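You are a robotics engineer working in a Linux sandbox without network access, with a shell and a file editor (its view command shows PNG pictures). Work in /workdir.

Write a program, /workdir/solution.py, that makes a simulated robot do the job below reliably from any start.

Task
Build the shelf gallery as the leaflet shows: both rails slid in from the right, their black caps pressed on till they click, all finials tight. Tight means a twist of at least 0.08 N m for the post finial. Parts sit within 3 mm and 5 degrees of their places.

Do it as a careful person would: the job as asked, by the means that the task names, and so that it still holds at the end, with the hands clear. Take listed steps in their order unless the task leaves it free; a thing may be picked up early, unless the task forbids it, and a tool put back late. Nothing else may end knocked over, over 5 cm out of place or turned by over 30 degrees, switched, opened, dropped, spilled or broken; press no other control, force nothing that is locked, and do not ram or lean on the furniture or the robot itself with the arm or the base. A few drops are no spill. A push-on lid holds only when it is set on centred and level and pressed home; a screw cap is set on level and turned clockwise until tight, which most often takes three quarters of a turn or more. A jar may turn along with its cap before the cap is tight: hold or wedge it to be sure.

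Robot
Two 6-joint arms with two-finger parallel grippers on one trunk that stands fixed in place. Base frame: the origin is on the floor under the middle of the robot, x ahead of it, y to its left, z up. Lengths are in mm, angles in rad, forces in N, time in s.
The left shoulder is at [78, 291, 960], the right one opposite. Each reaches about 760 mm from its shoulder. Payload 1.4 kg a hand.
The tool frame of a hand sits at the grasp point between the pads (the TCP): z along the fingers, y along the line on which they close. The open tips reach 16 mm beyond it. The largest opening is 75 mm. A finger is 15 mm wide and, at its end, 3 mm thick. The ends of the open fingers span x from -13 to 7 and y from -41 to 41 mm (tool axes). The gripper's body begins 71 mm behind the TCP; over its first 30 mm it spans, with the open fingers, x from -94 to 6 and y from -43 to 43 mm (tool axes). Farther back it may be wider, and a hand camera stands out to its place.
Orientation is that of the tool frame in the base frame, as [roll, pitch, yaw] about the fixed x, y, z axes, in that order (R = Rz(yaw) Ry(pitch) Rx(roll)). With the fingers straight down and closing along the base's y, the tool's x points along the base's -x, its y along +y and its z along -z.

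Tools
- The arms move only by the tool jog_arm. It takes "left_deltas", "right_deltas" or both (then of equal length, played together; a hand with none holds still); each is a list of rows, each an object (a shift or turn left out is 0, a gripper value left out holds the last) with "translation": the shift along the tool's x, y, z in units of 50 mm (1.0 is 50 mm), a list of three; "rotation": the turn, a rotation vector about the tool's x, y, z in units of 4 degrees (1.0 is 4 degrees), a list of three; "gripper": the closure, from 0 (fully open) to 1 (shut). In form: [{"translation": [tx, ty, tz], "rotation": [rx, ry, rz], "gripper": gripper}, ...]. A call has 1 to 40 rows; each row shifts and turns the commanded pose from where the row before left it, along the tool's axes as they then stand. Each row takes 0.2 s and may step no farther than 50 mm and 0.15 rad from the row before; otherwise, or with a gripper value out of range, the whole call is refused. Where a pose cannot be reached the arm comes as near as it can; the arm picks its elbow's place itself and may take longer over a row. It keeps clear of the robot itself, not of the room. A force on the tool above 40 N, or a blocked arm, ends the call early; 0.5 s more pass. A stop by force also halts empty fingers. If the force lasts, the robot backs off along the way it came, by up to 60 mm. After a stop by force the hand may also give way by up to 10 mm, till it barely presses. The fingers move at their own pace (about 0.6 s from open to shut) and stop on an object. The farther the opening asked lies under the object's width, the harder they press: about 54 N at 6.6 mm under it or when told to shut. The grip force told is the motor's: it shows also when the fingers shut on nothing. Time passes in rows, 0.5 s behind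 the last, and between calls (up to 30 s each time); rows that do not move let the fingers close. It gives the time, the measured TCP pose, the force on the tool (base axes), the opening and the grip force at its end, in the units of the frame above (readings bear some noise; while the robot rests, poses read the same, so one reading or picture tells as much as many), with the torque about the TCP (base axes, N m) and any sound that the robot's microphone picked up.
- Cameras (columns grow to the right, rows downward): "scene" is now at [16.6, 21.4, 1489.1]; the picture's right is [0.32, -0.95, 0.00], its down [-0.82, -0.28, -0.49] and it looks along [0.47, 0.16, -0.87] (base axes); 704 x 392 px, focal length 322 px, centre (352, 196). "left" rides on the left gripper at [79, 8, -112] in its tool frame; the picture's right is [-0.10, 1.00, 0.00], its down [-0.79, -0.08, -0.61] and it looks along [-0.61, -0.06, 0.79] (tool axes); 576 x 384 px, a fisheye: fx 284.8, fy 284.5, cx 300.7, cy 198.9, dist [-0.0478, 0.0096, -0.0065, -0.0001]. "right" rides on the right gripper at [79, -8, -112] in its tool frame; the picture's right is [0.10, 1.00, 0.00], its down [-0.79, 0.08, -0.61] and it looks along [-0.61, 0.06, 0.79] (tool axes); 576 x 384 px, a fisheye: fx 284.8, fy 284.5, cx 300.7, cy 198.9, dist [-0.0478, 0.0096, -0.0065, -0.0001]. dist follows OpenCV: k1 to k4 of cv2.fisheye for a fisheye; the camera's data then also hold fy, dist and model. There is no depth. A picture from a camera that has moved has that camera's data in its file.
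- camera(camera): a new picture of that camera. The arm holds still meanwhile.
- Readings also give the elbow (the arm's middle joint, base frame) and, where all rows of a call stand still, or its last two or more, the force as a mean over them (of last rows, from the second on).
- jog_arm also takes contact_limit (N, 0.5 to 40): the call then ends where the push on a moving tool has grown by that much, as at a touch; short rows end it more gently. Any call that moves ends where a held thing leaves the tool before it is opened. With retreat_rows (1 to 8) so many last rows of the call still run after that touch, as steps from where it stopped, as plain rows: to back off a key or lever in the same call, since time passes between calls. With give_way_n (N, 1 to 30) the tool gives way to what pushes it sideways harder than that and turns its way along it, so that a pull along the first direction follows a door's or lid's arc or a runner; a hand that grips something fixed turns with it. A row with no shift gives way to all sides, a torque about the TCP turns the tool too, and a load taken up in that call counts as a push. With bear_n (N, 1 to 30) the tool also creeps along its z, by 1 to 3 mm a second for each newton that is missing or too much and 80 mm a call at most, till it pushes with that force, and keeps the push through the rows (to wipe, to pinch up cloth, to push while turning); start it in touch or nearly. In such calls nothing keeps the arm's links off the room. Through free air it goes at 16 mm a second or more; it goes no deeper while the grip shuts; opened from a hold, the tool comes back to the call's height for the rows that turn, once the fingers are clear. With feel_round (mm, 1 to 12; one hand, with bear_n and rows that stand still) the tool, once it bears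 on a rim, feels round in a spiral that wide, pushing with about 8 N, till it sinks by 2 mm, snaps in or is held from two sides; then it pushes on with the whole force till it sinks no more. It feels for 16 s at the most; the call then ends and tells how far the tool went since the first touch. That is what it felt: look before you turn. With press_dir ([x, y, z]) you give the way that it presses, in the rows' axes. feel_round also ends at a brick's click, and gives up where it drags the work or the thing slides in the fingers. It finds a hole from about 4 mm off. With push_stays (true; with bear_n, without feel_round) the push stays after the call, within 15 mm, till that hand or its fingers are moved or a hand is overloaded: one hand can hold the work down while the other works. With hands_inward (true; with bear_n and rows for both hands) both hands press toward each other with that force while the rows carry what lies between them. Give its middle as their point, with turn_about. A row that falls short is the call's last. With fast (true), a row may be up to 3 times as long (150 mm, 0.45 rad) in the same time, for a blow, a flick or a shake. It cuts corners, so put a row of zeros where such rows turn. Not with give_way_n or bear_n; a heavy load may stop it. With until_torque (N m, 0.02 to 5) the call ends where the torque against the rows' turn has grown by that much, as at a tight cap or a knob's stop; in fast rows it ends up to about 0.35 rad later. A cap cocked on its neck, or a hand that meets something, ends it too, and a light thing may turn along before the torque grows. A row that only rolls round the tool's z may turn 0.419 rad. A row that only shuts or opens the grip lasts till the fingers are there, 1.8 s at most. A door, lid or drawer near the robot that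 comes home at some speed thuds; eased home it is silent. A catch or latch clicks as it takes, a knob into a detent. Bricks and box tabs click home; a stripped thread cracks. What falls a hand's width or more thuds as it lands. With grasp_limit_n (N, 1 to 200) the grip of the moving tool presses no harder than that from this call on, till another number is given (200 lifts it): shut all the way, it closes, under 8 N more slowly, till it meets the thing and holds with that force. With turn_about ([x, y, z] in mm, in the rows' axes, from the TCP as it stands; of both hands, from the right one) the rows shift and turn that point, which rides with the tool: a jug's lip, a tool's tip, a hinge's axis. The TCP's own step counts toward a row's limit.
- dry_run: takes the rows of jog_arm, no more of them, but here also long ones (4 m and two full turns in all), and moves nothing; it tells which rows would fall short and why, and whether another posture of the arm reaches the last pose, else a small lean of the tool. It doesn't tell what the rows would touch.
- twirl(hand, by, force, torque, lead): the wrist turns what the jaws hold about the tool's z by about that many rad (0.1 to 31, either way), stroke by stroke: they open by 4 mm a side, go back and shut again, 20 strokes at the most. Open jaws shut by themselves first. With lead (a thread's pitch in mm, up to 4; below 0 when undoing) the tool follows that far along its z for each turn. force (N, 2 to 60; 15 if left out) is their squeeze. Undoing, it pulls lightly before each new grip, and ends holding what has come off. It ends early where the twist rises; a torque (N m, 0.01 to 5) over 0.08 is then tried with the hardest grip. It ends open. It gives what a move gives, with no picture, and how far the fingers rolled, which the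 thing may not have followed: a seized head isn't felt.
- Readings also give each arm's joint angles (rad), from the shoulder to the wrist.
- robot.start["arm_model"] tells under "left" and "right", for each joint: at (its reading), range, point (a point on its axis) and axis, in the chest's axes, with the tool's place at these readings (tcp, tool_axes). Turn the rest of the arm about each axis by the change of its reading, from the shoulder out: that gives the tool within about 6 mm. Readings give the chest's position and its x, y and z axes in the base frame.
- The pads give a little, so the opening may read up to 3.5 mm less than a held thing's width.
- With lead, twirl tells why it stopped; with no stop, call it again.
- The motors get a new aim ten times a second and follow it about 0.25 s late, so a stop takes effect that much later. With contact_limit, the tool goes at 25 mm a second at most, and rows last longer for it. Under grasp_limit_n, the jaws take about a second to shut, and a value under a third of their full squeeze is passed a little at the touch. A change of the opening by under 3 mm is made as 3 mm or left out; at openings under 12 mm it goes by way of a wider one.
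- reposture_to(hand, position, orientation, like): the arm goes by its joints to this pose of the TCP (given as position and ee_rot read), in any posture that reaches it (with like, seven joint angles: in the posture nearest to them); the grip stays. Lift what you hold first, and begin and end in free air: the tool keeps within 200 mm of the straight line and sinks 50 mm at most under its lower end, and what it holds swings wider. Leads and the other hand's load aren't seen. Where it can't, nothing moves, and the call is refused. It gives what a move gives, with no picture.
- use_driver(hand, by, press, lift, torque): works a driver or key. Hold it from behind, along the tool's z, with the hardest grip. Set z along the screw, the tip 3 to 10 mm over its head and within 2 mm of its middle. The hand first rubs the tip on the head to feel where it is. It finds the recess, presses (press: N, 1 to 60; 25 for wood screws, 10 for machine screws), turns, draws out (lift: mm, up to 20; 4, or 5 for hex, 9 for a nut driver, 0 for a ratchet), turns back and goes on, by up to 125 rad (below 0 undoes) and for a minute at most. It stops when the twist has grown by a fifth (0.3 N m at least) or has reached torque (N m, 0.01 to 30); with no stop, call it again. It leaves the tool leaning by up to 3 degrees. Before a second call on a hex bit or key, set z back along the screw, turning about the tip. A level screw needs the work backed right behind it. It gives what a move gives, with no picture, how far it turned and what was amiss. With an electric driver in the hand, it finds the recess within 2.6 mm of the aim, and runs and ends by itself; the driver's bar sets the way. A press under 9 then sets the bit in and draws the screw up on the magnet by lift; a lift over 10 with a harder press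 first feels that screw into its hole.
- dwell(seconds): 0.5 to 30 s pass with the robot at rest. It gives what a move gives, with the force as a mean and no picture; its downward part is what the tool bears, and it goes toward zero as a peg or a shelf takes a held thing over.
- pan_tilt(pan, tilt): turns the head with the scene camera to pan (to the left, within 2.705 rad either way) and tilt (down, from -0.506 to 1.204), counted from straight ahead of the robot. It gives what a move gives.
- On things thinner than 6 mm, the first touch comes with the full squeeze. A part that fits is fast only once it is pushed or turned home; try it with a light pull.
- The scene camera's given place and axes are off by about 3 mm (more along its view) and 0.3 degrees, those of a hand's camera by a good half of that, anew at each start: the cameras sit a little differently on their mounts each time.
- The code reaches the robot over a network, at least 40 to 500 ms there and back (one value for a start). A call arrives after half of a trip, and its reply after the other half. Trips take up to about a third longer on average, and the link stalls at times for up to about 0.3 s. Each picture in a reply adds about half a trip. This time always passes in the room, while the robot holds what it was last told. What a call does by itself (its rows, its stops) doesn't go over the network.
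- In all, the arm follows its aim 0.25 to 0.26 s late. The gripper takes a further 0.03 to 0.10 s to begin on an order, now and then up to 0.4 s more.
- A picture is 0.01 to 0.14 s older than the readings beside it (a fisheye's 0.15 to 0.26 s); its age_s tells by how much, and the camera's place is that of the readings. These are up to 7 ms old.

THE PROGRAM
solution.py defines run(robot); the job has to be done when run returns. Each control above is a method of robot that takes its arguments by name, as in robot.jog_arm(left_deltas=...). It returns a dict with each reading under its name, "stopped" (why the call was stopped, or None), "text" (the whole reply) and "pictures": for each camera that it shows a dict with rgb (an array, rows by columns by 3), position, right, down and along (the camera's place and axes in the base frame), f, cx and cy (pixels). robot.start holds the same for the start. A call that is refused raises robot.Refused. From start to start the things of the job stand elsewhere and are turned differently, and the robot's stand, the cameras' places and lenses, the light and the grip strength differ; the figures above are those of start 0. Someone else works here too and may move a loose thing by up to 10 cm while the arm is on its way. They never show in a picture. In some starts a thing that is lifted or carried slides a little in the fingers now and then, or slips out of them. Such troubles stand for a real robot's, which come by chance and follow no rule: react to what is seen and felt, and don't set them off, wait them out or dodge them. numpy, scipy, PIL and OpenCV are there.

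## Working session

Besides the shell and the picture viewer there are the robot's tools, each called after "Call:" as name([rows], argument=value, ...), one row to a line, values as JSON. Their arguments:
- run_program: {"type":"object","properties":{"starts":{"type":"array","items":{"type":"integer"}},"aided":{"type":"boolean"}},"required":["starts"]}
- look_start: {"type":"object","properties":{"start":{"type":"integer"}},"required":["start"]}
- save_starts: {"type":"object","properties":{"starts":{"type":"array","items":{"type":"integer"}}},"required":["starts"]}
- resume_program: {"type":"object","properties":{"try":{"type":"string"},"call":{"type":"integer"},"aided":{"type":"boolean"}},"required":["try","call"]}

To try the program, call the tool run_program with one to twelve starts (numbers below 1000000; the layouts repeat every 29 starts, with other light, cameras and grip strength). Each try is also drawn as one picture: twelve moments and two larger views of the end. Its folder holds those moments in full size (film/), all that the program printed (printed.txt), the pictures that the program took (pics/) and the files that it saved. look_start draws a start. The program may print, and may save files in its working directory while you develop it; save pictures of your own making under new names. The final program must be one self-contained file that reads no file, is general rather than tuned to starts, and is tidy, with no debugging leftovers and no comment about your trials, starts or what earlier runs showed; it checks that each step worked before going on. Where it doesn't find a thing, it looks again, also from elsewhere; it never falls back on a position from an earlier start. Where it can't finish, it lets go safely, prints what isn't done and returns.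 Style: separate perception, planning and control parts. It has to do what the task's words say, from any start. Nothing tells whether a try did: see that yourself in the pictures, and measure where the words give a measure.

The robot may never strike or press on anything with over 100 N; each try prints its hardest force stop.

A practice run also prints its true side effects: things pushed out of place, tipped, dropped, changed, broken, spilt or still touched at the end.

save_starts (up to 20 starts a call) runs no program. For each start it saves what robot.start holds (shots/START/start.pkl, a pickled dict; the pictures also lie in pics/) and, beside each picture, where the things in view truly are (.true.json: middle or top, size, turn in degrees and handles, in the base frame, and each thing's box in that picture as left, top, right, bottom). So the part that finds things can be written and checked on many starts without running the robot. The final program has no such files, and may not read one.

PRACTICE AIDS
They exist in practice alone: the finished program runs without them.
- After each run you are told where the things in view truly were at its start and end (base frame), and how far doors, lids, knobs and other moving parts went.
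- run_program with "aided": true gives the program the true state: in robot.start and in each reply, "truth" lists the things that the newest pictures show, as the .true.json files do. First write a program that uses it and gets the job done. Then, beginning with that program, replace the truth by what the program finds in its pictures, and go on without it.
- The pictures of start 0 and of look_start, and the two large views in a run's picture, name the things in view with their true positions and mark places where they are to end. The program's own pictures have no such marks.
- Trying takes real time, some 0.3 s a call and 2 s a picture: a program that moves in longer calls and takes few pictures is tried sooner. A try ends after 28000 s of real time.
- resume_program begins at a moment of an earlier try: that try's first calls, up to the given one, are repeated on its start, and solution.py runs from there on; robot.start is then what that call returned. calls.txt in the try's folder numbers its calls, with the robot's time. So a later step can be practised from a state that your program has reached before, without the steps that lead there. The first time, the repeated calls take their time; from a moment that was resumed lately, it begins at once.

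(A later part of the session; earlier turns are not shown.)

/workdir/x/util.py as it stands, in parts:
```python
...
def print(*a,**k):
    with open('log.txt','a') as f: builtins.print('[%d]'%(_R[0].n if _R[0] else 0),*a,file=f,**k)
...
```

Call:
run_program(starts=[217,218,219,220,221,222,223])

```text
start 217: the program ran to its end; ended at 3003 s after 1463 calls; force stops 0; side effects: none; picture: runs/074_start217/film.png
truly, at the start (base frame, mm): oak shelf board middle [480.0, 5.0, 742.0], turned -84.0 degrees; gallery post middle [637.0, 368.0, 778.0], turned -72.0 degrees; gallery post middle [602.0, 250.0, 778.0], turned 29.0 degrees; gallery post middle [298.0, 200.0, 778.0], turned 88.0 degrees; gallery post middle [404.0, 287.0, 778.0], turned 65.0 degrees; gallery post middle [338.0, 486.0, 778.0], turned -167.0 degrees; gallery rail middle [253.0, -44.0, 750.0], turned 175.0 degrees; gallery rail middle [303.0, -49.0, 750.0], turned 175.0 degrees; post finial middle [502.0, -282.0, 740.0], turned -90.0 degrees; post finial middle [401.0, -255.0, 740.0], turned -11.0 degrees; post finial middle [457.0, -321.0, 740.0], turned 128.0 degrees; post finial middle [569.0, -245.0, 740.0], turned -92.0 degrees; post finial middle [578.0, -430.0, 740.0], turned 33.0 degrees; rail end cap middle [267.0, 277.0, 746.0], turned 160.0 degrees; rail end cap middle [314.0, 260.0, 746.0], turned 160.0 degrees; post holder middle [450.0, 405.0, 742.0], turned -90.0 degrees
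truly, at the end (base frame, mm): oak shelf board middle [478.0, 7.0, 742.0], turned -85.0 degrees; gallery post middle [419.0, 162.0, 785.0], turned -87.0 degrees; gallery post middle [441.0, -77.0, 785.0], turned -87.0 degrees; gallery post middle [449.0, -156.0, 785.0], turned 95.0 degrees; gallery post middle [426.0, 82.0, 785.0], turned -86.0 degrees; gallery post middle [434.0, 2.0, 785.0], turned 94.0 degrees; gallery rail middle [434.0, 8.0, 775.0], turned -175.0 degrees; gallery rail middle [434.0, 8.0, 807.0], turned -175.0 degrees; post finial middle [441.0, -77.0, 840.0], turned 162.0 degrees; post finial middle [449.0, -156.0, 840.0], turned 160.0 degrees; post finial middle [426.0, 82.0, 840.0], turned 150.0 degrees; post finial middle [434.0, 2.0, 840.0], turned -170.0 degrees; post finial middle [419.0, 162.0, 840.0], turned 169.0 degrees; rail end cap middle [417.0, 186.0, 775.0], turned 6.0 degrees; rail end cap middle [417.0, 186.0, 807.0], turned -172.0 degrees; post holder middle [449.0, 404.0, 742.0], turned -90.0 degrees
cap of the upper rail: the cap is not where it was
The shelf gallery is built.

start 218: the program ran to its end; ended at 3713 s after 1948 calls; force stops 0; side effects: none; picture: runs/074_start218/film.png
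truly, at the start (base frame, mm): oak shelf board middle [499.0, 213.0, 742.0], turned -87.0 degrees; gallery post middle [604.0, 462.0, 778.0], turned 95.0 degrees; gallery post middle [554.0, 458.0, 778.0], turned -71.0 degrees; gallery post middle [374.0, 390.0, 778.0], turned -39.0 degrees; gallery post middle [627.0, 298.0, 778.0], turned 152.0 degrees; gallery post middle [445.0, 680.0, 778.0], turned 70.0 degrees; gallery rail middle [314.0, 133.0, 750.0], turned 175.0 degrees; gallery rail middle [364.0, 128.0, 750.0], turned 175.0 degrees; post finial middle [503.0, -27.0, 740.0], turned -167.0 degrees; post finial middle [424.0, -118.0, 740.0], turned -168.0 degrees; post finial middle [501.0, -217.0, 740.0], turned 86.0 degrees; post finial middle [649.0, -84.0, 740.0], turned -108.0 degrees; post finial middle [652.0, -154.0, 740.0], turned -128.0 degrees; rail end cap middle [310.0, 493.0, 746.0], turned 158.0 degrees; rail end cap middle [356.0, 474.0, 746.0], turned 158.0 degrees; rail rest middle [339.0, 127.0, 740.0], turned -95.0 degrees
truly, at the end (base frame, mm): oak shelf board middle [499.0, 215.0, 742.0], turned -87.0 degrees; gallery post middle [450.0, 292.0, 785.0], turned 89.0 degrees; gallery post middle [458.0, 133.0, 785.0], turned -90.0 degrees; gallery post middle [461.0, 53.0, 785.0], turned -88.0 degrees; gallery post middle [446.0, 372.0, 785.0], turned -89.0 degrees; gallery post middle [454.0, 213.0, 785.0], turned -89.0 degrees; gallery rail middle [453.0, 218.0, 807.0], turned -177.0 degrees; gallery rail middle [453.0, 218.0, 775.0], turned -177.0 degrees; post finial middle [454.0, 213.0, 840.0], turned 90.0 degrees; post finial middle [458.0, 133.0, 840.0], turned -135.0 degrees; post finial middle [461.0, 53.0, 840.0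], turned 162.0 degrees; post finial middle [446.0, 372.0, 840.0], turned 55.0 degrees; post finial middle [450.0, 292.0, 840.0], turned -156.0 degrees; end cap rest middle [331.0, 484.0, 735.0], turned -112.0 degrees; post holder middle [500.0, 555.0, 742.0], turned -90.0 degrees; rail rest middle [338.0, 127.0, 740.0], turned -95.0 degrees
gathering: the finial slipped out of the fingers
upper rail: the rail does not slide
finial 1: a finial had to be drawn nearer first
finial 1: the finial slipped out of the fingers
The shelf gallery is built.

start 219: the program ran to its end; ended at 3653 s after 1801 calls; force stops 0; side effects: none; picture: runs/074_start219/film.png
truly, at the start (base frame, mm): oak shelf board middle [494.0, 9.0, 742.0], turned -91.0 degrees; gallery post middle [462.0, 259.0, 778.0], turned 124.0 degrees; gallery post middle [332.0, 312.0, 778.0], turned 133.0 degrees; gallery post middle [393.0, 479.0, 778.0], turned -44.0 degrees; gallery post middle [683.0, 207.0, 778.0], turned 146.0 degrees; gallery post middle [675.0, 121.0, 778.0], turned 162.0 degrees; gallery rail middle [322.0, 3.0, 750.0], turned 174.0 degrees; gallery rail middle [371.0, -2.0, 750.0], turned 174.0 degrees; post finial middle [429.0, -245.0, 740.0], turned 169.0 degrees; post finial middle [538.0, -270.0, 740.0], turned -73.0 degrees; post finial middle [375.0, -284.0, 740.0], turned 100.0 degrees; post finial middle [643.0, -163.0, 740.0], turned 12.0 degrees; rail end cap middle [296.0, 229.0, 746.0], turned -168.0 degrees; rail end cap middle [345.0, 240.0, 746.0], turned -168.0 degrees; rail rest middle [347.0, -3.0, 740.0], turned -96.0 degrees; end cap rest middle [322.0, 235.0, 735.0], turned -78.0 degrees
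truly, at the end (base frame, mm): oak shelf board middle [493.0, 10.0, 742.0], turned -91.0 degrees; gallery post middle [447.0, -69.0, 785.0], turned 86.0 degrees; gallery post middle [448.0, 11.0, 785.0], turned 87.0 degrees; gallery post middle [446.0, -149.0, 785.0], turned 89.0 degrees; gallery post middle [450.0, 171.0, 785.0], turned 88.0 degrees; gallery post middle [449.0, 91.0, 785.0], turned 87.0 degrees; gallery rail middle [448.0, 17.0, 807.0], turned 179.0 degrees; gallery rail middle [448.0, 16.0, 775.0], turned 179.0 degrees; post finial middle [448.0, 11.0, 840.0], turned 142.0 degrees; post finial middle [447.0, -69.0, 840.0], turned 118.0 degrees; post finial middle [446.0, -149.0, 840.0], turned -175.0 degrees; post finial middle [449.0, 91.0, 840.0], turned -173.0 degrees; post finial middle [450.0, 171.0, 840.0], turned -111.0 degrees; rail end cap middle [450.0, 195.0, 807.0], turned -1.0 degrees; rail end cap middle [450.0, 195.0, 775.0], turned 0.0 degrees; end cap rest middle [319.0, 234.0, 735.0], turned -78.0 degrees
post 5: a pose lies out of reach
post 5: the post can't be brought to its place as it is held
finial 4: the finial slipped out of the fingers
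finial 2: the finial slipped out of the fingers
finial 1: a finial had to be drawn nearer first
The shelf gallery is built.

start 220: the program ran to its end; ended at 3597 s after 1816 calls; force stops 0; side effects: none; picture: runs/074_start220/film.png
truly, at the start (base frame, mm): oak shelf board middle [537.0, 221.0, 742.0], turned -102.0 degrees; gallery post middle [665.0, 574.0, 778.0], turned 118.0 degrees; gallery post middle [368.0, 340.0, 778.0], turned -51.0 degrees; gallery post middle [604.0, 513.0, 778.0], turned 73.0 degrees; gallery post middle [333.0, 625.0, 778.0], turned 63.0 degrees; gallery post middle [313.0, 501.0, 778.0], turned 76.0 degrees; gallery rail middle [329.0, 59.0, 750.0], turned -178.0 degrees; gallery rail middle [379.0, 61.0, 750.0], turned -178.0 degrees; post finial middle [454.0, -30.0, 740.0], turned -70.0 degrees; post finial middle [556.0, -116.0, 740.0], turned -39.0 degrees; post finial middle [523.0, -197.0, 746.0], turned 72.0 degrees; post finial middle [584.0, -24.0, 740.0], turned 140.0 degrees; post finial middle [625.0, -171.0, 740.0], turned 5.0 degrees; rail end cap middle [298.0, 402.0, 746.0], turned -155.0 degrees; rail end cap middle [344.0, 423.0, 746.0], turned -155.0 degrees; end cap rest middle [322.0, 413.0, 735.0], turned -65.0 degrees
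truly, at the end (base frame, mm): oak shelf board middle [537.0, 221.0, 742.0], turned -102.0 degrees; gallery post middle [476.0, 153.0, 785.0], turned 76.0 degrees; gallery post middle [460.0, 75.0, 785.0], turned 78.0 degrees; gallery post middle [493.0, 231.0, 785.0], turned 76.0 degrees; gallery post middle [527.0, 387.0, 785.0], turned 78.0 degrees; gallery post middle [510.0, 309.0, 785.0], turned -103.0 degrees; gallery rail middle [494.0, 237.0, 775.0], turned 168.0 degrees; gallery rail middle [495.0, 237.0, 807.0], turned 168.0 degrees; post finial middle [527.0, 387.0, 840.0], turned 123.0 degrees; post finial middle [493.0, 231.0, 840.0], turned -144.0 degrees; post finial middle [460.0, 75.0, 840.0], turned -107.0 degrees; post finial middle [510.0, 309.0, 840.0], turned -65.0 degrees; post finial middle [476.0, 153.0, 840.0], turned -99.0 degrees; rail end cap middle [531.0, 411.0, 807.0], turned 168.0 degrees; rail end cap middle [531.0, 411.0, 775.0], turned 168.0 degrees; end cap rest middle [322.0, 413.0, 735.0], turned -65.0 degrees
post 1: the post slipped out of the fingers
finial 1: the finial is not in the hand as thought
finial 2: the finial slipped out of the fingers
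finial 4: the finial slipped out of the fingers
The shelf gallery is built.

start 221: the program ran to its end; ended at 3739 s after 1999 calls; force stops 0; side effects: none; picture: runs/074_start221/film.png
truly, at the start (base frame, mm): oak shelf board middle [499.0, 145.0, 742.0], turned 89.0 degrees; gallery post middle [567.0, 558.0, 778.0], turned 151.0 degrees; gallery post middle [638.0, 216.0, 778.0], turned 135.0 degrees; gallery post middle [574.0, 412.0, 778.0], turned 40.0 degrees; gallery post middle [319.0, 228.0, 778.0], turned 67.0 degrees; gallery post middle [324.0, 466.0, 778.0], turned 49.0 degrees; gallery rail middle [317.0, -47.0, 750.0], turned 171.0 degrees; gallery rail middle [366.0, -55.0, 750.0], turned 171.0 degrees; post finial middle [630.0, -83.0, 740.0], turned -20.0 degrees; post finial middle [402.0, -312.0, 740.0], turned 131.0 degrees; post finial middle [499.0, -347.0, 740.0], turned -25.0 degrees; post finial middle [693.0, -149.0, 740.0], turned -125.0 degrees; post finial middle [579.0, -139.0, 740.0], turned 165.0 degrees; rail end cap middle [330.0, 320.0, 746.0], turned -161.0 degrees; rail end cap middle [377.0, 336.0, 746.0], turned -161.0 degrees; rail rest middle [342.0, -55.0, 740.0], turned -99.0 degrees
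truly, at the end (base frame, mm): oak shelf board middle [499.0, 145.0, 742.0], turned 89.0 degrees; gallery post middle [546.0, 223.0, 785.0], turned 87.0 degrees; gallery post middle [548.0, 303.0, 785.0], turned -95.0 degrees; gallery post middle [540.0, -17.0, 785.0], turned 87.0 degrees; gallery post middle [544.0, 143.0, 785.0], turned -94.0 degrees; gallery post middle [542.0, 64.0, 785.0], turned 88.0 degrees; gallery rail middle [544.0, 139.0, 807.0], turned -1.0 degrees; gallery rail middle [544.0, 139.0, 775.0], turned -1.0 degrees; post finial middle [548.0, 303.0, 840.0], turned 142.0 degrees; post finial middle [542.0, 64.0, 840.0], turned 141.0 degrees; post finial middle [540.0, -17.0, 840.0], turned 170.0 degrees; post finial middle [546.0, 223.0, 840.0], turned 4.0 degrees; post finial middle [544.0, 143.0, 840.0], turned 81.0 degrees; rail end cap middle [539.0, -40.0, 775.0], turned -1.0 degrees; rail end cap middle [539.0, -39.0, 807.0], turned 179.0 degrees; end cap rest middle [359.0, 328.0, 735.0], turned -71.0 degrees
gathering: the finial is not where it was
finial 4: the finial slipped out of the fingers
finial 5: the finial slipped out of the fingers
The shelf gallery is built.

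start 222: the program ran to its end; ended at 3105 s after 1550 calls; force stops 0; side effects: none; picture: runs/074_start222/film.png
truly, at the start (base frame, mm): oak shelf board middle [468.0, 3.0, 742.0], turned -94.0 degrees; gallery post middle [274.0, 427.0, 778.0], turned 12.0 degrees; gallery post middle [452.0, 512.0, 778.0], turned -139.0 degrees; gallery post middle [566.0, 281.0, 778.0], turned 166.0 degrees; gallery post middle [322.0, 428.0, 778.0], turned -94.0 degrees; gallery post middle [498.0, 260.0, 778.0], turned 94.0 degrees; gallery rail middle [245.0, -2.0, 750.0], turned -179.0 degrees; gallery rail middle [295.0, -1.0, 750.0], turned -179.0 degrees; post finial middle [412.0, -280.0, 740.0], turned 152.0 degrees; post finial middle [331.0, -283.0, 740.0], turned 102.0 degrees; post finial middle [430.0, -416.0, 740.0], turned -60.0 degrees; post finial middle [556.0, -238.0, 740.0], turned 25.0 degrees; post finial middle [699.0, -268.0, 740.0], turned -135.0 degrees; rail end cap middle [289.0, 336.0, 746.0], turned -176.0 degrees; rail end cap middle [339.0, 339.0, 746.0], turned -176.0 degrees; end cap rest middle [315.0, 338.0, 735.0], turned -86.0 degrees
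truly, at the end (base frame, mm): oak shelf board middle [469.0, 3.0, 742.0], turned -94.0 degrees; gallery post middle [418.0, -73.0, 785.0], turned -96.0 degrees; gallery post middle [436.0, 166.0, 785.0], turned -95.0 degrees; gallery post middle [412.0, -152.0, 785.0], turned 86.0 degrees; gallery post middle [424.0, 7.0, 785.0], turned -97.0 degrees; gallery post middle [430.0, 86.0, 785.0], turned 83.0 degrees; gallery rail middle [425.0, 12.0, 775.0], turned 176.0 degrees; gallery rail middle [425.0, 12.0, 807.0], turned 176.0 degrees; post finial middle [424.0, 7.0, 840.0], turned 147.0 degrees; post finial middle [430.0, 86.0, 840.0], turned -174.0 degrees; post finial middle [436.0, 166.0, 840.0], turned -180.0 degrees; post finial middle [418.0, -73.0, 840.0], turned 175.0 degrees; post finial middle [412.0, -152.0, 840.0], turned 173.0 degrees; rail end cap middle [438.0, 190.0, 775.0], turned 176.0 degrees; rail end cap middle [438.0, 190.0, 807.0], turned 176.0 degrees; end cap rest middle [315.0, 337.0, 735.0], turned -86.0 degrees
gathering: the finial is not where it was
The shelf gallery is built.

start 223: the program ran to its end; ended at 3863 s after 1693 calls; force stops 0; side effects: none; picture: runs/074_start223/film.png
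truly, at the start (base frame, mm): oak shelf board middle [552.0, 139.0, 742.0], turned -88.0 degrees; gallery post middle [466.0, 606.0, 740.0], turned 139.0 degrees; gallery post middle [306.0, 254.0, 778.0], turned -78.0 degrees; gallery post middle [417.0, 496.0, 740.0], turned 98.0 degrees; gallery post middle [428.0, 331.0, 778.0], turned 165.0 degrees; gallery post middle [675.0, 343.0, 778.0], turned 74.0 degrees; gallery rail middle [329.0, 29.0, 750.0], turned 175.0 degrees; gallery rail middle [378.0, 25.0, 750.0], turned 175.0 degrees; post finial middle [490.0, -133.0, 740.0], turned 115.0 degrees; post finial middle [539.0, -180.0, 740.0], turned 63.0 degrees; post finial middle [513.0, -327.0, 740.0], turned 134.0 degrees; post finial middle [646.0, -165.0, 740.0], turned -11.0 degrees; post finial middle [718.0, -252.0, 740.0], turned -98.0 degrees; rail end cap middle [359.0, 440.0, 746.0], turned -179.0 degrees; rail end cap middle [409.0, 441.0, 746.0], turned -179.0 degrees; rail rest middle [354.0, 24.0, 740.0], turned -95.0 degrees
truly, at the end (base frame, mm): oak shelf board middle [552.0, 139.0, 742.0], turned -88.0 degrees; gallery post middle [504.0, 218.0, 785.0], turned 90.0 degrees; gallery post middle [510.0, 57.0, 785.0], turned -89.0 degrees; gallery post middle [501.0, 297.0, 785.0], turned 89.0 degrees; gallery post middle [514.0, -22.0, 785.0], turned 92.0 degrees; gallery post middle [507.0, 138.0, 785.0], turned 89.0 degrees; gallery rail middle [507.0, 143.0, 807.0], turned -178.0 degrees; gallery rail middle [507.0, 143.0, 775.0], turned -178.0 degrees; post finial middle [514.0, -22.0, 840.0], turned -107.0 degrees; post finial middle [507.0, 138.0, 840.0], turned -152.0 degrees; post finial middle [504.0, 218.0, 840.0],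 turned 167.0 degrees; post finial middle [501.0, 297.0, 840.0], turned 153.0 degrees; post finial middle [510.0, 57.0, 840.0], turned -68.0 degrees; rail end cap middle [500.0, 322.0, 775.0], turned 2.0 degrees; rail end cap middle [500.0, 322.0, 807.0], turned 2.0 degrees; end cap rest middle [383.0, 441.0, 735.0], turned -89.0 degrees
finial 4: the finial slipped out of the fingers
The shelf gallery is built.
```

```bash
cd /workdir; python chk.py runs/074_start218 445 396 790; md5sum solution.py
```

```text
e4b87446ed5e6f47e620ffea6823d74f  solution.py
```

View /workdir/v/chk.png

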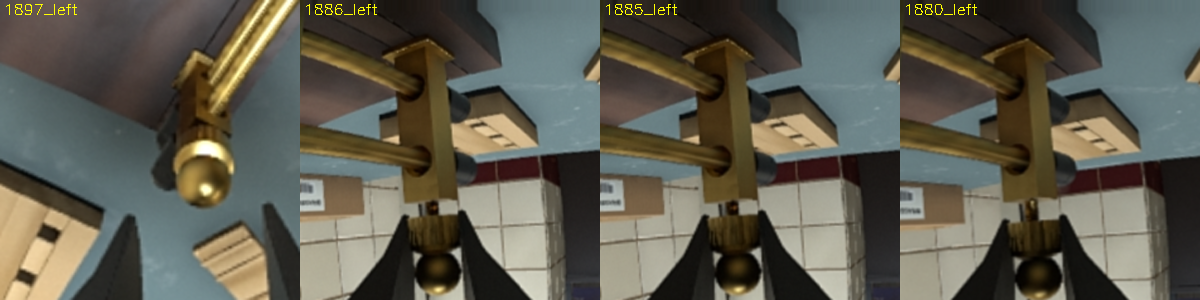

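Call:
run_program(starts=[231,232,233,234,235,236,237])

```text
start 231: the program ran to its end; ended at 4059 s after 1757 calls; force stops 0; side effects: none; picture: runs/075_start231/film.png
truly, at the start (base frame, mm): oak shelf board middle [511.0, 109.0, 742.0], turned 92.0 degrees; gallery post middle [552.0, 608.0, 778.0], turned -104.0 degrees; gallery post middle [341.0, 250.0, 778.0], turned 140.0 degrees; gallery post middle [626.0, 342.0, 778.0], turned 17.0 degrees; gallery post middle [290.0, 220.0, 778.0], turned 137.0 degrees; gallery post middle [313.0, 483.0, 778.0], turned 64.0 degrees; gallery rail middle [292.0, -45.0, 750.0], turned -175.0 degrees; gallery rail middle [342.0, -40.0, 750.0], turned -175.0 degrees; post finial middle [428.0, -170.0, 740.0], turned 124.0 degrees; post finial middle [578.0, -195.0, 740.0], turned 49.0 degrees; post finial middle [341.0, -288.0, 740.0], turned 58.0 degrees; post finial middle [649.0, -279.0, 740.0], turned 12.0 degrees; post finial middle [485.0, -347.0, 740.0], turned -91.0 degrees; rail end cap middle [260.0, 354.0, 746.0], turned -157.0 degrees; rail end cap middle [306.0, 373.0, 746.0], turned -157.0 degrees; end cap rest middle [284.0, 364.0, 735.0], turned -67.0 degrees
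truly, at the end (base frame, mm): oak shelf board middle [512.0, 108.0, 742.0], turned 92.0 degrees; gallery post middle [552.0, 269.0, 785.0], turned -91.0 degrees; gallery post middle [557.0, 109.0, 785.0], turned 89.0 degrees; gallery post middle [554.0, 189.0, 785.0], turned -92.0 degrees; gallery post middle [562.0, -51.0, 785.0], turned 90.0 degrees; gallery post middle [559.0, 29.0, 785.0], turned 90.0 degrees; gallery rail middle [557.0, 104.0, 807.0], turned -178.0 degrees; gallery rail middle [557.0, 104.0, 775.0], turned 2.0 degrees; post finial middle [557.0, 109.0, 840.0], turned -138.0 degrees; post finial middle [554.0, 189.0, 840.0], turned -144.0 degrees; post finial middle [562.0, -51.0, 840.0], turned -170.0 degrees; post finial middle [552.0, 269.0, 840.0], turned 84.0 degrees; post finial middle [559.0, 29.0, 840.0], turned 174.0 degrees; rail end cap middle [562.0, -74.0, 807.0], turned 1.0 degrees; rail end cap middle [562.0, -74.0, 775.0], turned 2.0 degrees; end cap rest middle [288.0, 364.0, 735.0], turned -67.0 degrees
The shelf gallery is built.

start 232: the program ran to its end; ended at 3973 s after 1791 calls; force stops 0; side effects: none; picture: runs/075_start232/film.png
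truly, at the start (base frame, mm): oak shelf board middle [568.0, 107.0, 742.0], turned -101.0 degrees; gallery post middle [630.0, 388.0, 778.0], turned 119.0 degrees; gallery post middle [767.0, 387.0, 778.0], turned -156.0 degrees; gallery post middle [359.0, 424.0, 778.0], turned 55.0 degrees; gallery post middle [467.0, 518.0, 778.0], turned 90.0 degrees; gallery post middle [520.0, 359.0, 778.0], turned 173.0 degrees; gallery rail middle [358.0, -46.0, 750.0], turned -179.0 degrees; gallery rail middle [408.0, -44.0, 750.0], turned -179.0 degrees; post finial middle [481.0, -187.0, 740.0], turned -82.0 degrees; post finial middle [525.0, -152.0, 740.0], turned 68.0 degrees; post finial middle [564.0, -239.0, 740.0], turned 49.0 degrees; post finial middle [686.0, -159.0, 740.0], turned 144.0 degrees; post finial middle [570.0, -313.0, 740.0], turned -33.0 degrees; rail end cap middle [365.0, 221.0, 746.0], turned 166.0 degrees; rail end cap middle [414.0, 209.0, 746.0], turned 166.0 degrees; rail rest middle [384.0, -48.0, 740.0], turned -89.0 degrees
truly, at the end (base frame, mm): oak shelf board middle [567.0, 109.0, 742.0], turned -101.0 degrees; gallery post middle [539.0, 196.0, 785.0], turned 77.0 degrees; gallery post middle [554.0, 274.0, 785.0], turned 79.0 degrees; gallery post middle [492.0, -40.0, 785.0], turned 79.0 degrees; gallery post middle [508.0, 39.0, 785.0], turned 76.0 degrees; gallery post middle [523.0, 118.0, 785.0], turned 77.0 degrees; gallery rail middle [525.0, 121.0, 775.0], turned 169.0 degrees; gallery rail middle [524.0, 120.0, 807.0], turned 169.0 degrees; post finial middle [492.0, -40.0, 840.0], turned 175.0 degrees; post finial middle [523.0, 118.0, 840.0], turned -152.0 degrees; post finial middle [554.0, 274.0, 840.0],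 turned 85.0 degrees; post finial middle [508.0, 39.0, 840.0], turned 168.0 degrees; post finial middle [539.0, 196.0, 840.0], turned 169.0 degrees; rail end cap middle [559.0, 296.0, 807.0], turned 169.0 degrees; rail end cap middle [559.0, 296.0, 775.0], turned 169.0 degrees; post holder middle [550.0, 455.0, 742.0], turned -90.0 degrees
finial 1: the finial is not where it was
The shelf gallery is built.

start 233: the program ran to its end; ended at 3775 s after 1709 calls; force stops 0; side effects: none; picture: runs/075_start233/film.png
truly, at the start (base frame, mm): oak shelf board middle [526.0, 192.0, 742.0], turned -79.0 degrees; gallery post middle [374.0, 391.0, 778.0], turned -168.0 degrees; gallery post middle [349.0, 336.0, 778.0], turned 158.0 degrees; gallery post middle [255.0, 207.0, 778.0], turned 139.0 degrees; gallery post middle [354.0, 452.0, 778.0], turned 49.0 degrees; gallery post middle [270.0, 470.0, 778.0], turned 131.0 degrees; gallery rail middle [319.0, 108.0, 750.0], turned 174.0 degrees; gallery rail middle [368.0, 102.0, 750.0], turned 174.0 degrees; post finial middle [431.0, -90.0, 740.0], turned 81.0 degrees; post finial middle [483.0, -140.0, 740.0], turned 43.0 degrees; post finial middle [387.0, -192.0, 740.0], turned -51.0 degrees; post finial middle [589.0, -124.0, 740.0], turned 175.0 degrees; post finial middle [690.0, -74.0, 740.0], turned -161.0 degrees; rail end cap middle [266.0, 392.0, 746.0], turned -174.0 degrees; rail end cap middle [315.0, 397.0, 746.0], turned -174.0 degrees; rail rest middle [344.0, 101.0, 740.0], turned -96.0 degrees
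truly, at the end (base frame, mm): oak shelf board middle [526.0, 193.0, 742.0], turned -79.0 degrees; gallery post middle [512.0, 27.0, 785.0], turned -79.0 degrees; gallery post middle [481.0, 184.0, 785.0], turned 99.0 degrees; gallery post middle [466.0, 263.0, 785.0], turned -82.0 degrees; gallery post middle [451.0, 342.0, 785.0], turned -81.0 degrees; gallery post middle [496.0, 106.0, 785.0], turned 98.0 degrees; gallery rail middle [480.0, 190.0, 807.0], turned -169.0 degrees; gallery rail middle [481.0, 190.0, 775.0], turned -169.0 degrees; post finial middle [496.0, 106.0, 840.0], turned -131.0 degrees; post finial middle [481.0, 184.0, 840.0], turned -149.0 degrees; post finial middle [512.0, 27.0, 840.0], turned 171.0 degrees; post finial middle [466.0, 263.0, 840.0], turned -165.0 degrees; post finial middle [451.0, 342.0, 840.0], turned 156.0 degrees; rail end cap middle [447.0, 365.0, 775.0], turned -169.0 degrees; rail end cap middle [447.0, 365.0, 807.0], turned -169.0 degrees; end cap rest middle [289.0, 394.0, 735.0], turned -84.0 degrees
upper rail: the rail does not slide
finial 1: a finial had to be drawn nearer first
The shelf gallery is built.

start 234: the program ran to its end; ended at 3559 s after 1615 calls; force stops 0; side effects: none; picture: runs/075_start234/film.png
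truly, at the start (base frame, mm): oak shelf board middle [496.0, 101.0, 742.0], turned -88.0 degrees; gallery post middle [627.0, 537.0, 778.0], turned -15.0 degrees; gallery post middle [316.0, 470.0, 778.0], turned 167.0 degrees; gallery post middle [681.0, 294.0, 778.0], turned 57.0 degrees; gallery post middle [614.0, 240.0, 778.0], turned 91.0 degrees; gallery post middle [372.0, 545.0, 778.0], turned 124.0 degrees; gallery rail middle [311.0, 53.0, 750.0], turned 178.0 degrees; gallery rail middle [361.0, 51.0, 750.0], turned 178.0 degrees; post finial middle [458.0, -147.0, 740.0], turned -153.0 degrees; post finial middle [410.0, -274.0, 740.0], turned -3.0 degrees; post finial middle [515.0, -267.0, 740.0], turned -170.0 degrees; post finial middle [619.0, -62.0, 740.0], turned 94.0 degrees; post finial middle [553.0, -326.0, 746.0], turned 81.0 degrees; rail end cap middle [328.0, 363.0, 746.0], turned 168.0 degrees; rail end cap middle [377.0, 352.0, 746.0], turned 168.0 degrees; end cap rest middle [354.0, 357.0, 735.0], turned -102.0 degrees
truly, at the end (base frame, mm): oak shelf board middle [495.0, 102.0, 742.0], turned -88.0 degrees; gallery post middle [448.0, 180.0, 785.0], turned -91.0 degrees; gallery post middle [456.0, -59.0, 785.0], turned 92.0 degrees; gallery post middle [445.0, 260.0, 785.0], turned 91.0 degrees; gallery post middle [451.0, 100.0, 785.0], turned 90.0 degrees; gallery post middle [453.0, 20.0, 785.0], turned 91.0 degrees; gallery rail middle [451.0, 106.0, 775.0], turned -178.0 degrees; gallery rail middle [450.0, 106.0, 807.0], turned 2.0 degrees; post finial middle [445.0, 260.0, 840.0], turned -130.0 degrees; post finial middle [453.0, 20.0, 840.0], turned 160.0 degrees; post finial middle [451.0, 100.0, 840.0], turned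 148.0 degrees; post finial middle [448.0, 180.0, 840.0], turned -112.0 degrees; post finial middle [456.0, -59.0, 840.0], turned -34.0 degrees; rail end cap middle [445.0, 284.0, 775.0], turned 2.0 degrees; rail end cap middle [445.0, 284.0, 807.0], turned 2.0 degrees; end cap rest middle [354.0, 357.0, 735.0], turned -102.0 degrees
finial 5: the finial is not where it was
The shelf gallery is built.

start 235: the program ran to its end; ended at 4127 s after 2037 calls; force stops 0; side effects: none; picture: runs/075_start235/film.png
truly, at the start (base frame, mm): oak shelf board middle [509.0, 91.0, 742.0], turned 108.0 degrees; gallery post middle [470.0, 643.0, 778.0], turned 118.0 degrees; gallery post middle [674.0, 308.0, 778.0], turned -33.0 degrees; gallery post middle [589.0, 553.0, 778.0], turned -81.0 degrees; gallery post middle [531.0, 551.0, 778.0], turned -156.0 degrees; gallery post middle [659.0, 464.0, 778.0], turned -26.0 degrees; gallery rail middle [267.0, 29.0, 750.0], turned -172.0 degrees; gallery rail middle [316.0, 37.0, 750.0], turned -172.0 degrees; post finial middle [360.0, -185.0, 740.0], turned -54.0 degrees; post finial middle [348.0, -278.0, 740.0], turned -41.0 degrees; post finial middle [370.0, -336.0, 740.0], turned 174.0 degrees; post finial middle [463.0, -265.0, 740.0], turned 178.0 degrees; post finial middle [439.0, -304.0, 740.0], turned -10.0 degrees; rail end cap middle [270.0, 354.0, 746.0], turned -160.0 degrees; rail end cap middle [317.0, 371.0, 746.0], turned -160.0 degrees; post holder middle [450.0, 455.0, 742.0], turned -90.0 degrees
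truly, at the end (base frame, mm): oak shelf board middle [508.0, 90.0, 742.0], turned 107.0 degrees; gallery post middle [551.0, 103.0, 785.0], turned 105.0 degrees; gallery post middle [599.0, -50.0, 785.0], turned -75.0 degrees; gallery post middle [528.0, 179.0, 785.0], turned -73.0 degrees; gallery post middle [575.0, 26.0, 785.0], turned 105.0 degrees; gallery post middle [504.0, 255.0, 785.0], turned -73.0 degrees; gallery rail middle [552.0, 98.0, 807.0], turned 17.0 degrees; gallery rail middle [553.0, 97.0, 775.0], turned 17.0 degrees; post finial middle [599.0, -50.0, 840.0], turned 173.0 degrees; post finial middle [551.0, 103.0, 840.0], turned -170.0 degrees; post finial middle [504.0, 255.0, 840.0], turned -109.0 degrees; post finial middle [528.0, 179.0, 840.0], turned -164.0 degrees; post finial middle [575.0, 26.0, 840.0], turned -176.0 degrees; rail end cap middle [606.0, -73.0, 775.0], turned -163.0 degrees; rail end cap middle [605.0, -72.0, 807.0], turned 17.0 degrees; end cap rest middle [295.0, 362.0, 735.0], turned -69.0 degrees
post 1: the post did not go into its socket
cap of the upper rail: the cap is not where it was
cap of the upper rail: no loose cap is to be seen
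cap of the upper rail: the cap does not go over the rail's tip
finial 1: the finial 1 is not to be seen in its place
The shelf gallery is built.

start 236: the program ran to its end; ended at 3891 s after 1889 calls; force stops 0; side effects: none; picture: runs/075_start236/film.png
truly, at the start (base frame, mm): oak shelf board middle [503.0, 129.0, 742.0], turned -68.0 degrees; gallery post middle [554.0, 485.0, 778.0], turned -10.0 degrees; gallery post middle [609.0, 413.0, 778.0], turned 58.0 degrees; gallery post middle [432.0, 640.0, 778.0], turned -24.0 degrees; gallery post middle [539.0, 435.0, 778.0], turned -70.0 degrees; gallery post middle [256.0, 262.0, 778.0], turned 106.0 degrees; gallery rail middle [271.0, 28.0, 750.0], turned 177.0 degrees; gallery rail middle [321.0, 26.0, 750.0], turned 177.0 degrees; post finial middle [488.0, -143.0, 740.0], turned 61.0 degrees; post finial middle [439.0, -254.0, 740.0], turned -99.0 degrees; post finial middle [506.0, -337.0, 740.0], turned -120.0 degrees; post finial middle [689.0, -80.0, 740.0], turned -77.0 degrees; post finial middle [604.0, -114.0, 740.0], turned 20.0 degrees; rail end cap middle [326.0, 393.0, 746.0], turned 171.0 degrees; rail end cap middle [375.0, 385.0, 746.0], turned 171.0 degrees; post holder middle [450.0, 505.0, 742.0], turned -90.0 degrees
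truly, at the end (base frame, mm): oak shelf board middle [499.0, 128.0, 742.0], turned -67.0 degrees; gallery post middle [489.0, 37.0, 785.0], turned -69.0 degrees; gallery post middle [426.0, 184.0, 785.0], turned -68.0 degrees; gallery post middle [521.0, -36.0, 785.0], turned -67.0 degrees; gallery post middle [457.0, 111.0, 785.0], turned -70.0 degrees; gallery post middle [394.0, 258.0, 785.0], turned 113.0 degrees; gallery rail middle [455.0, 116.0, 807.0], turned -157.0 degrees; gallery rail middle [455.0, 116.0, 775.0], turned -157.0 degrees; post finial middle [426.0, 184.0, 840.0], turned 141.0 degrees; post finial middle [521.0, -36.0, 840.0], turned -167.0 degrees; post finial middle [489.0, 37.0, 840.0], turned 176.0 degrees; post finial middle [457.0, 111.0, 840.0], turned -179.0 degrees; post finial middle [394.0, 258.0, 840.0], turned 131.0 degrees; rail end cap middle [385.0, 280.0, 807.0], turned 23.0 degrees; rail end cap middle [384.0, 280.0, 775.0], turned 24.0 degrees; end cap rest middle [349.0, 389.0, 735.0], turned -99.0 degrees
post 4: the post slipped out of the fingers
finial 2: the finial slipped out of the fingers
finial 1: the finial slipped out of the fingers
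The shelf gallery is built.

start 237: the program ran to its end; ended at 4182 s after 1933 calls; force stops 0; side effects: none; picture: runs/075_start237/film.png
truly, at the start (base frame, mm): oak shelf board middle [557.0, 171.0, 742.0], turned 109.0 degrees; gallery post middle [317.0, 336.0, 778.0], turned 148.0 degrees; gallery post middle [320.0, 255.0, 778.0], turned -141.0 degrees; gallery post middle [371.0, 491.0, 778.0], turned -64.0 degrees; gallery post middle [541.0, 655.0, 778.0], turned -62.0 degrees; gallery post middle [664.0, 604.0, 778.0], turned -150.0 degrees; gallery rail middle [323.0, -1.0, 750.0], turned -174.0 degrees; gallery rail middle [372.0, 4.0, 750.0], turned -174.0 degrees; post finial middle [514.0, -79.0, 740.0], turned -70.0 degrees; post finial middle [508.0, -197.0, 740.0], turned -55.0 degrees; post finial middle [374.0, -226.0, 740.0], turned -108.0 degrees; post finial middle [604.0, -123.0, 740.0], turned -18.0 degrees; post finial middle [722.0, -226.0, 740.0], turned -42.0 degrees; rail end cap middle [346.0, 418.0, 746.0], turned -180.0 degrees; rail end cap middle [396.0, 419.0, 746.0], turned -180.0 degrees; rail rest middle [349.0, -2.0, 740.0], turned -84.0 degrees
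truly, at the end (base frame, mm): oak shelf board middle [557.0, 170.0, 742.0], turned 109.0 degrees; gallery post middle [599.0, 184.0, 785.0], turned 105.0 degrees; gallery post middle [573.0, 260.0, 785.0], turned -72.0 degrees; gallery post middle [625.0, 108.0, 785.0], turned -72.0 degrees; gallery post middle [651.0, 33.0, 785.0], turned -74.0 degrees; gallery post middle [547.0, 335.0, 785.0], turned 109.0 degrees; gallery rail middle [601.0, 179.0, 775.0], turned 19.0 degrees; gallery rail middle [601.0, 180.0, 807.0], turned -161.0 degrees; post finial middle [599.0, 184.0, 840.0], turned -149.0 degrees; post finial middle [625.0, 108.0, 840.0], turned 176.0 degrees; post finial middle [651.0, 33.0, 840.0], turned -178.0 degrees; post finial middle [547.0, 335.0, 840.0], turned 149.0 degrees; post finial middle [573.0, 260.0, 840.0], turned -163.0 degrees; rail end cap middle [660.0, 10.0, 775.0], turned -161.0 degrees; rail end cap middle [659.0, 11.0, 807.0], turned -161.0 degrees; end cap rest middle [368.0, 419.0, 735.0], turned -89.0 degrees
post 2: the post did not go into its socket
The shelf gallery is built.
```

```bash
cd /workdir; cat > t_rail.py <<'E'
import numpy as np
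D={224:((570,117,-84),(525,112),(525,118),(525,118)),225:((576,29,105),(619,41),(621,35),(621,36)),226:((661,78,-105),(618,90),(619,96),(619,95)),227:((481,73,-100),(437,81),(438,87),(438,87)),228:((554,264,101),(598,273),(600,268),(599,269)),229:((525,183,-92),(480,185),(481,190),(481,191)),230:((470,150,-90),(425,150),(426,156),(425,156)),
210:((479,65,-83),(435,59),(434,65),(434,65)),211:((443,187,-88),(399,185),(399,191),(398,191)),212:((533,55,81),(578,48),(577,43),(577,43)),213:((446,74,-87),(401,72),(401,78),(401,78)),214:((597,51,-88),(552,50),(552,56),(552,56)),216:((567,156,-91),(522,156),(522,162),(522,162)),
217:((478,7,-85),(434,2),(434,8),(434,8)),218:((499,215,-87),(454,213),(453,218),(453,218)),219:((493,10,-91),(448,11),(448,16),(448,17)),220:((537,221,-102),(493,231),(494,237),(495,237)),221:((499,145,89),(544,143),(544,139),(544,139)),222:((469,3,-94),(424,7),(425,12),(425,12)),223:((552,139,-88),(507,138),(507,143),(507,143)),
231:((512,108,92),(557,109),(557,104),(557,104)),232:((567,109,-101),(523,118),(525,121),(524,120)),233:((526,193,-79),(481,184),(481,190),(480,190)),234:((495,102,-88),(451,100),(451,106),(450,106)),235:((508,90,107),(551,103),(553,97),(552,98)),236:((499,128,-67),(457,111),(455,116),(455,116)),237:((557,170,109),(599,184),(601,179),(601,180))}
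for s,(b,p,l,u) in D.items():
    a=np.radians(b[2]); x=np.array([np.cos(a),np.sin(a)])
    print(s,*['%.1f'%((np.array(r)-p)@x) for r in (l,u)],'| vs board',*['%.1f'%((np.array(r)-b[:2])@x) for r in (l,u)])
E
python t_rail.py; grep -n "RAIL_SEATS =\|CAP_SEATS =\|RAIL_HEAD\b.*=\|CAP_DEPTH.*=" -A1 src/parts.py; tail -90 runs/075_start232/calls.txt | awk '{printf "%s:%s ", $1,substr($4,1,3)}'; ls runs/075_start232/pics | sort -n | tail -24 | grep png; grep -n "def locate_in_seat" -A32 src/scene.py
```

```text
224 -6.0 -6.0 | vs board -5.7 -5.7
225 -6.3 -5.3 | vs board -5.9 -4.9
226 -6.1 -5.1 | vs board -6.5 -5.6
227 -6.1 -6.1 | vs board -6.3 -6.3
228 -5.3 -4.1 | vs board -4.9 -3.7
229 -5.0 -6.0 | vs board -5.5 -6.5
230 -6.0 -6.0 | vs board -6.0 -6.0
210 -6.1 -6.1 | vs board -5.5 -5.5
211 -6.0 -6.0 | vs board -5.5 -5.6
212 -5.1 -5.1 | vs board -5.0 -5.0
213 -6.0 -6.0 | vs board -6.3 -6.3
214 -6.0 -6.0 | vs board -6.6 -6.6
216 -6.0 -6.0 | vs board -5.2 -5.2
217 -6.0 -6.0 | vs board -4.8 -4.8
218 -5.0 -5.0 | vs board -5.4 -5.4
219 -5.0 -6.0 | vs board -5.2 -6.2
220 -6.1 -6.3 | vs board -6.7 -6.9
221 -4.0 -4.0 | vs board -5.2 -5.2
222 -5.1 -5.1 | vs board -5.9 -5.9
223 -5.0 -5.0 | vs board -5.6 -5.6
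231 -5.0 -5.0 | vs board -5.6 -5.6
232 -3.3 -2.2 | vs board -3.8 -2.6
233 -5.9 -6.1 | vs board -5.6 -5.8
234 -6.0 -6.0 | vs board -5.5 -5.6
235 -6.3 -5.1 | vs board -6.5 -5.2
236 -5.4 -5.4 | vs board -6.1 -6.1
237 -5.4 -4.4 | vs board -5.8 -4.9
11:RAIL_LENGTH, RAIL_WIDTH, RAIL_HEAD = 363.0, 7.8, 7.5
12:CAP_LENGTH, CAP_DEPTH = 24.0, 14.5
13-FINIAL_WIDTH, THREAD_LENGTH, THREAD_PITCH = 20.4, 6.0, 1.0
--
36:                             turned((3.9, RAIL_HEAD), (3.9, RAIL_LENGTH - 4), (2, RAIL_LENGTH), count=16)])
37-HEAD_SHAPE = Shape("brass", RAIL_SHAPE.solids[:1])
1702:jog 1703:jog 1704:jog 1705:jog 1706:jog 1707:jog 1708:jog 1709:jog 1710:jog 1711:jog 1712:jog 1713:jog 1714:jog 1715:jog 1716:jog 1717:jog 1718:jog 1719:jog 1720:jog 1721:jog 1722:jog 1723:jog 1724:jog 1725:jog 1726:jog 1727:jog 1728:jog 1729:jog 1730:jog 1731:jog 1732:jog 1733:jog 1734:jog 1735:jog 1736:jog 1737:jog 1738:jog 1739:jog 1740:jog 1741:jog 1742:jog 1743:jog 1744:jog 1745:jog 1746:jog 1747:jog 1748:jog 1749:jog 1750:jog 1751:jog 1752:jog 1753:jog 1754:rep 1755:rep 1756:jog 1757:jog 1758:jog 1759:jog 1760:jog 1761:jog 1762:jog 1763:jog 1764:jog 1765:rep 1766:rep 1767:jog 1768:jog 1769:jog 1770:dry 1771:jog 1772:rep 1773:cam 1774:dry 1775:jog 1776:rep 1777:cam 1778:dry 1779:jog 1780:rep 1781:cam 1782:jog 1783:jog 1784:jog 1785:jog 1786:dry 1787:jog 1788:rep 1789:dry 1790:jog 1791:rep 1677_left.png
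1681_right.png
1682_left.png
1694_left.png
1698_right.png
1699_left.png
1707_left.png
1708_left.png
1718_left.png
1851_left.png
1855_right.png
1859_right.png
257:def locate_in_seat(views, things, part):
258-    """Like `sight_in_seat`, from near where the part is believed to be; a rail is then sought all along its way."""
259-    out, (step, least) = part.seat.out(part.local), (8, 0.4) if part.kind is RAIL else (4, LIKELY)
260-    found = sight_in_seat(views, things, part, {max(round(out + step * k), 0) for k in range(-2, 3)}, least)
261-    if found is None and part.kind is RAIL:
262-        found = sight_in_seat(views, things, part, range(0, 270, step), 0.5)
263-    return found
264-
265-
266-# ----------------------------------------------------------------------------
267-# Perception: finding things in overhead maps made from several views
268-# ----------------------------------------------------------------------------
269-def vote(views, material, points, explained=()):
270-    """From -1 to 1 for each of the points (m, n, 3): whether the views show the material there.
271-
272-    What is seen of the bodies in `explained` doesn't count."""
273-    total, weight = 0.0, 0.02
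274-    for view in views:
275-        clear = 1 - np.maximum(view.picture.blocked, view.mask_of(explained, view.from_base, 2))
276-        clear[[0, -1]], clear[:, [0, -1]] = 0, 0
277-        seen = apply(view.from_base, points)
278-        uv = view.lens.project(seen)
279-        w = read_along(clear, uv) * (seen[..., 2] > 0) * (300 / np.linalg.norm(seen, axis=-1).clip(200)) ** 2
280-        total = total + w * (2 * read_along(view.picture.looks_like(material), uv) - 1)
281-        weight = weight + w
282-    return (total / weight).astype(np.float32)
283-
284-
285-def solidity(views, thing):
286-    """The vote for the least convincing third of a part's axis, or for a fixture's middle."""
287-    points = BEADS[thing.kind][:, :3] if thing.kind in BEADS else [thing.shape.middle]
288-    votes = np.sort(vote(views, thing.shape.material, apply(thing.pose, points)[None])[0])
289-    return votes[:math.ceil(len(votes) / 3)].mean()
```

```bash
cd /workdir; python chk.py runs/075_start232 490 -52 790 2; grep -n "def sight_in_seat" -A26 src/scene.py; grep -n "RAIL_SEATS" -B1 -A2 src/*.py | head -30; grep -h "inspect .* rail" runs/06[034]_*/log.txt | awk '{gsub(/[\[\]]/," "); if ($6=="TRUE") printf "%s/%s ", $5,$7}' | tr ' ' '\n' | awk -F/ '$2<6' | tr '\n' ' '
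```

```text
240:def sight_in_seat(views, things, part, outs, least):
241-    """How far a part stands out of its seat, searched for from each of `outs`; None if it isn't there."""
242-    board, seat, others, found = part.parent, part.seat, [t for t in things if t is not part], [(least, None)]
243-    for out in outs:
244-        probe = Thing(HEAD if part.kind is RAIL else part.kind, seat.at(out, seat.spin(part.local)))
245-        probe.parent = board
246-        chosen, play = best_views(views, probe, 4), 0.8 + out / 80
247-        if chosen:
248-            freedoms = [board_about(board, probe.middle), Freedom(probe, (play, play, 4), (0.7, 0.7, 2.5), probe.pose)]
249-            survey = Survey(chosen, freedoms, others, (10, 6, 3.5, 2.5))
250-            merit, T = survey.merit(probe), survey.pose_of(probe)
251-            if survey.support(probe)[1] > 6 and survey.confirms(board) and merit > least:
252-                if part.kind is not RAIL or not shaft_goes_on(chosen, others, T):
253-                    found.append((merit, seat.out(inverse(survey.pose_of(board)) @ T)))
254-    return max(found, key=lambda entry: entry[0])[1]
255-
256-
257-def locate_in_seat(views, things, part):
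258-    """Like `sight_in_seat`, from near where the part is believed to be; a rail is then sought all along its way."""
259-    out, (step, least) = part.seat.out(part.local), (8, 0.4) if part.kind is RAIL else (4, LIKELY)
260-    found = sight_in_seat(views, things, part, {max(round(out + step * k), 0) for k in range(-2, 3)}, least)
261-    if found is None and part.kind is RAIL:
262-        found = sight_in_seat(views, things, part, range(0, 270, step), 0.5)
263-    return found
264-
265-
266-# ----------------------------------------------------------------------------
src/fitting.py-155-        """One hand slips the cap over the rail's tip and presses till it snaps, while the other holds the rail."""
src/fitting.py:156:        frame, rail = self.board.pose, self.seated(RAIL_SEATS[CAP_SEATS.index(seat)])
src/fitting.py-157-        way, stages = frame[:3, :3] @ seat.way, (0, CAP_DEPTH + 20)
src/fitting.py-158-        arm = self.fetch(seat, lambda room: rate_pressing(room, GRASPS[CAP], [frame @ seat.at(out) for out in stages],
--
src/handle.py-86-    def room_when_built(self, arm):
src/handle.py:87:        built = [Thing(seat.kind, self.board.pose @ seat.pose) for seat in POST_SEATS + RAIL_SEATS + FINIAL_SEATS]
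src/handle.py-88-        return Room(arm.model, built + [t for t in self.things if t.kind.top is not None], self.clutter)
src/handle.py-89-
--
src/job.py-19-        order = -1 if self.board is not None and reach(POST_SEATS[-1]) > reach(POST_SEATS[0]) else 1
src/job.py:20:        return POST_SEATS[::order] + [RAIL_SEATS[0], CAP_SEATS[0], RAIL_SEATS[1], CAP_SEATS[1]] + FINIAL_SEATS[::order]
src/job.py-21-
src/job.py-22-    def persist(self, name, step):
--
src/job.py-56-        for _ in range(3):
src/job.py:57:            if not any([self.push_home(seat, 1.2) for seat in RAIL_SEATS]):
src/job.py-58-                return
src/job.py-59-
--
src/job.py-96-            if all(self.finish(seat) for seat in self.steps()) and not self.persist("rails", self.check_rails):
src/job.py:97:                self.fast -= set(RAIL_SEATS)
src/job.py-98-
src/job.py-99-    def stand_back(self):
--
src/scene.py-223-FINIAL_SEATS = [Seat("finial %d" % (k + 1), FINIAL, seat.at(POST_TOP)) for k, seat in enumerate(POST_SEATS)]
src/scene.py:224:RAIL_SEATS = [Seat(name + " rail", RAIL, pose(rot_y(-math.pi / 2), SOCKETS[-1] + vec(POST_WIDTH / 2 + RAIL_HEAD, 0, z - TENON)))
src/scene.py-225-              for name, z in zip(("lower", "upper"), POST_HOLES)]
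src/scene.py:226:CAP_SEATS = [Seat("cap of the " + seat.name, CAP, seat.at(CAP_DEPTH - RAIL_LENGTH)) for seat in RAIL_SEATS]
src/scene.py-227-
195.9/-42.4 -0.3/0.5 201.3/0.5 -0.5/0.5 0.6/1.5 3.1/4.6 1.0/1.7 -0.3/0.5 -0.6/0.5 202.6/0.6 -0.4/0.5 2.3/3.5 2.9/3.5 0.0/0.5 -0.7/0.5 -0.2/-0.7 203.3/-0.9 -0.1/-0.7 -0.9/0.2 0.3/0.2 -0.4/0.2 202.9/0.2 -0.5/0.3 0.4/0.2 0.7/0.2 0.1/0.5 207.5/-0.2 -0.3/0.5 0.5/1.9 1.4/2.9 1.1/1.9 -0.1/0.9 -0.3/0. 203.3/0. -0.3/0. 3.3/3. 3.9/3. 0.0/0. 0.1/0. -0.5/-0.3 204.0/0.6 -1.0/-0.3 2.7/2.9 2.1/1.9 -0.5/-0.3 -0.7/-0.3 0.3/0.2 203.1/-0.5 -0.3/-0.1 0.3/1.1 0.6/1.1 -0.2/-0.1 201.9/-0.2 -0.5/-0.1 0.9/1.9 3.1/2.9 2.3/1.9 -0.2/-0.1 -0.4/-0.2 -0.5/-0.1 -0.3/0.4 197.6/-0.5 -0.2/-0.6 1.1/1.4 2.0/2.4 1.4/1.4 0.3/0.4 -0.0/0.4 0.4/0.4 -0.5/0.7 205.8/0.7 -0.5/0.6 1.8/2.6 3.1/3.6 -0.3/0.6 -0.3/0.6 -0.5/-0.2 201.4/-0.2 -0.4/-0.2 2.3/2.8 2.8/3.8 0.4/-0.2 0.3/-0.2 0.3/0.4 199.1/0.3 -0.1/0.3 1.0/2.1 0.2/1.1 0.0/-0.2 192.4/0.8 -0.3/0.8 -0.9/0.6 198.0/-0.3 -1.1/-0.3 2.9/3.6 3.3/2.6 0.1/-0.3 -0.1/-0.3 -0.7/0.8 203.2/-0.2 -1.5/-0.2 1.2/0.8 1.0/0.8 -0.3/-0.2 1.0/0.8 -0.4/0.3 199.7/0.1 0.1/0.1 4.3/4.4 4.6/4.4 0.4/0.3 -0.3/0.3 -0.5/0.1 203.6/0.1 0.0/-0.8 2.5/3.1 4.3/5.1 -0.0/0.1 0.2/0.1 -0.1/0.4 199.9/0.5 0.4/0.5 0.5/1.4 0.1/1.4 
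```

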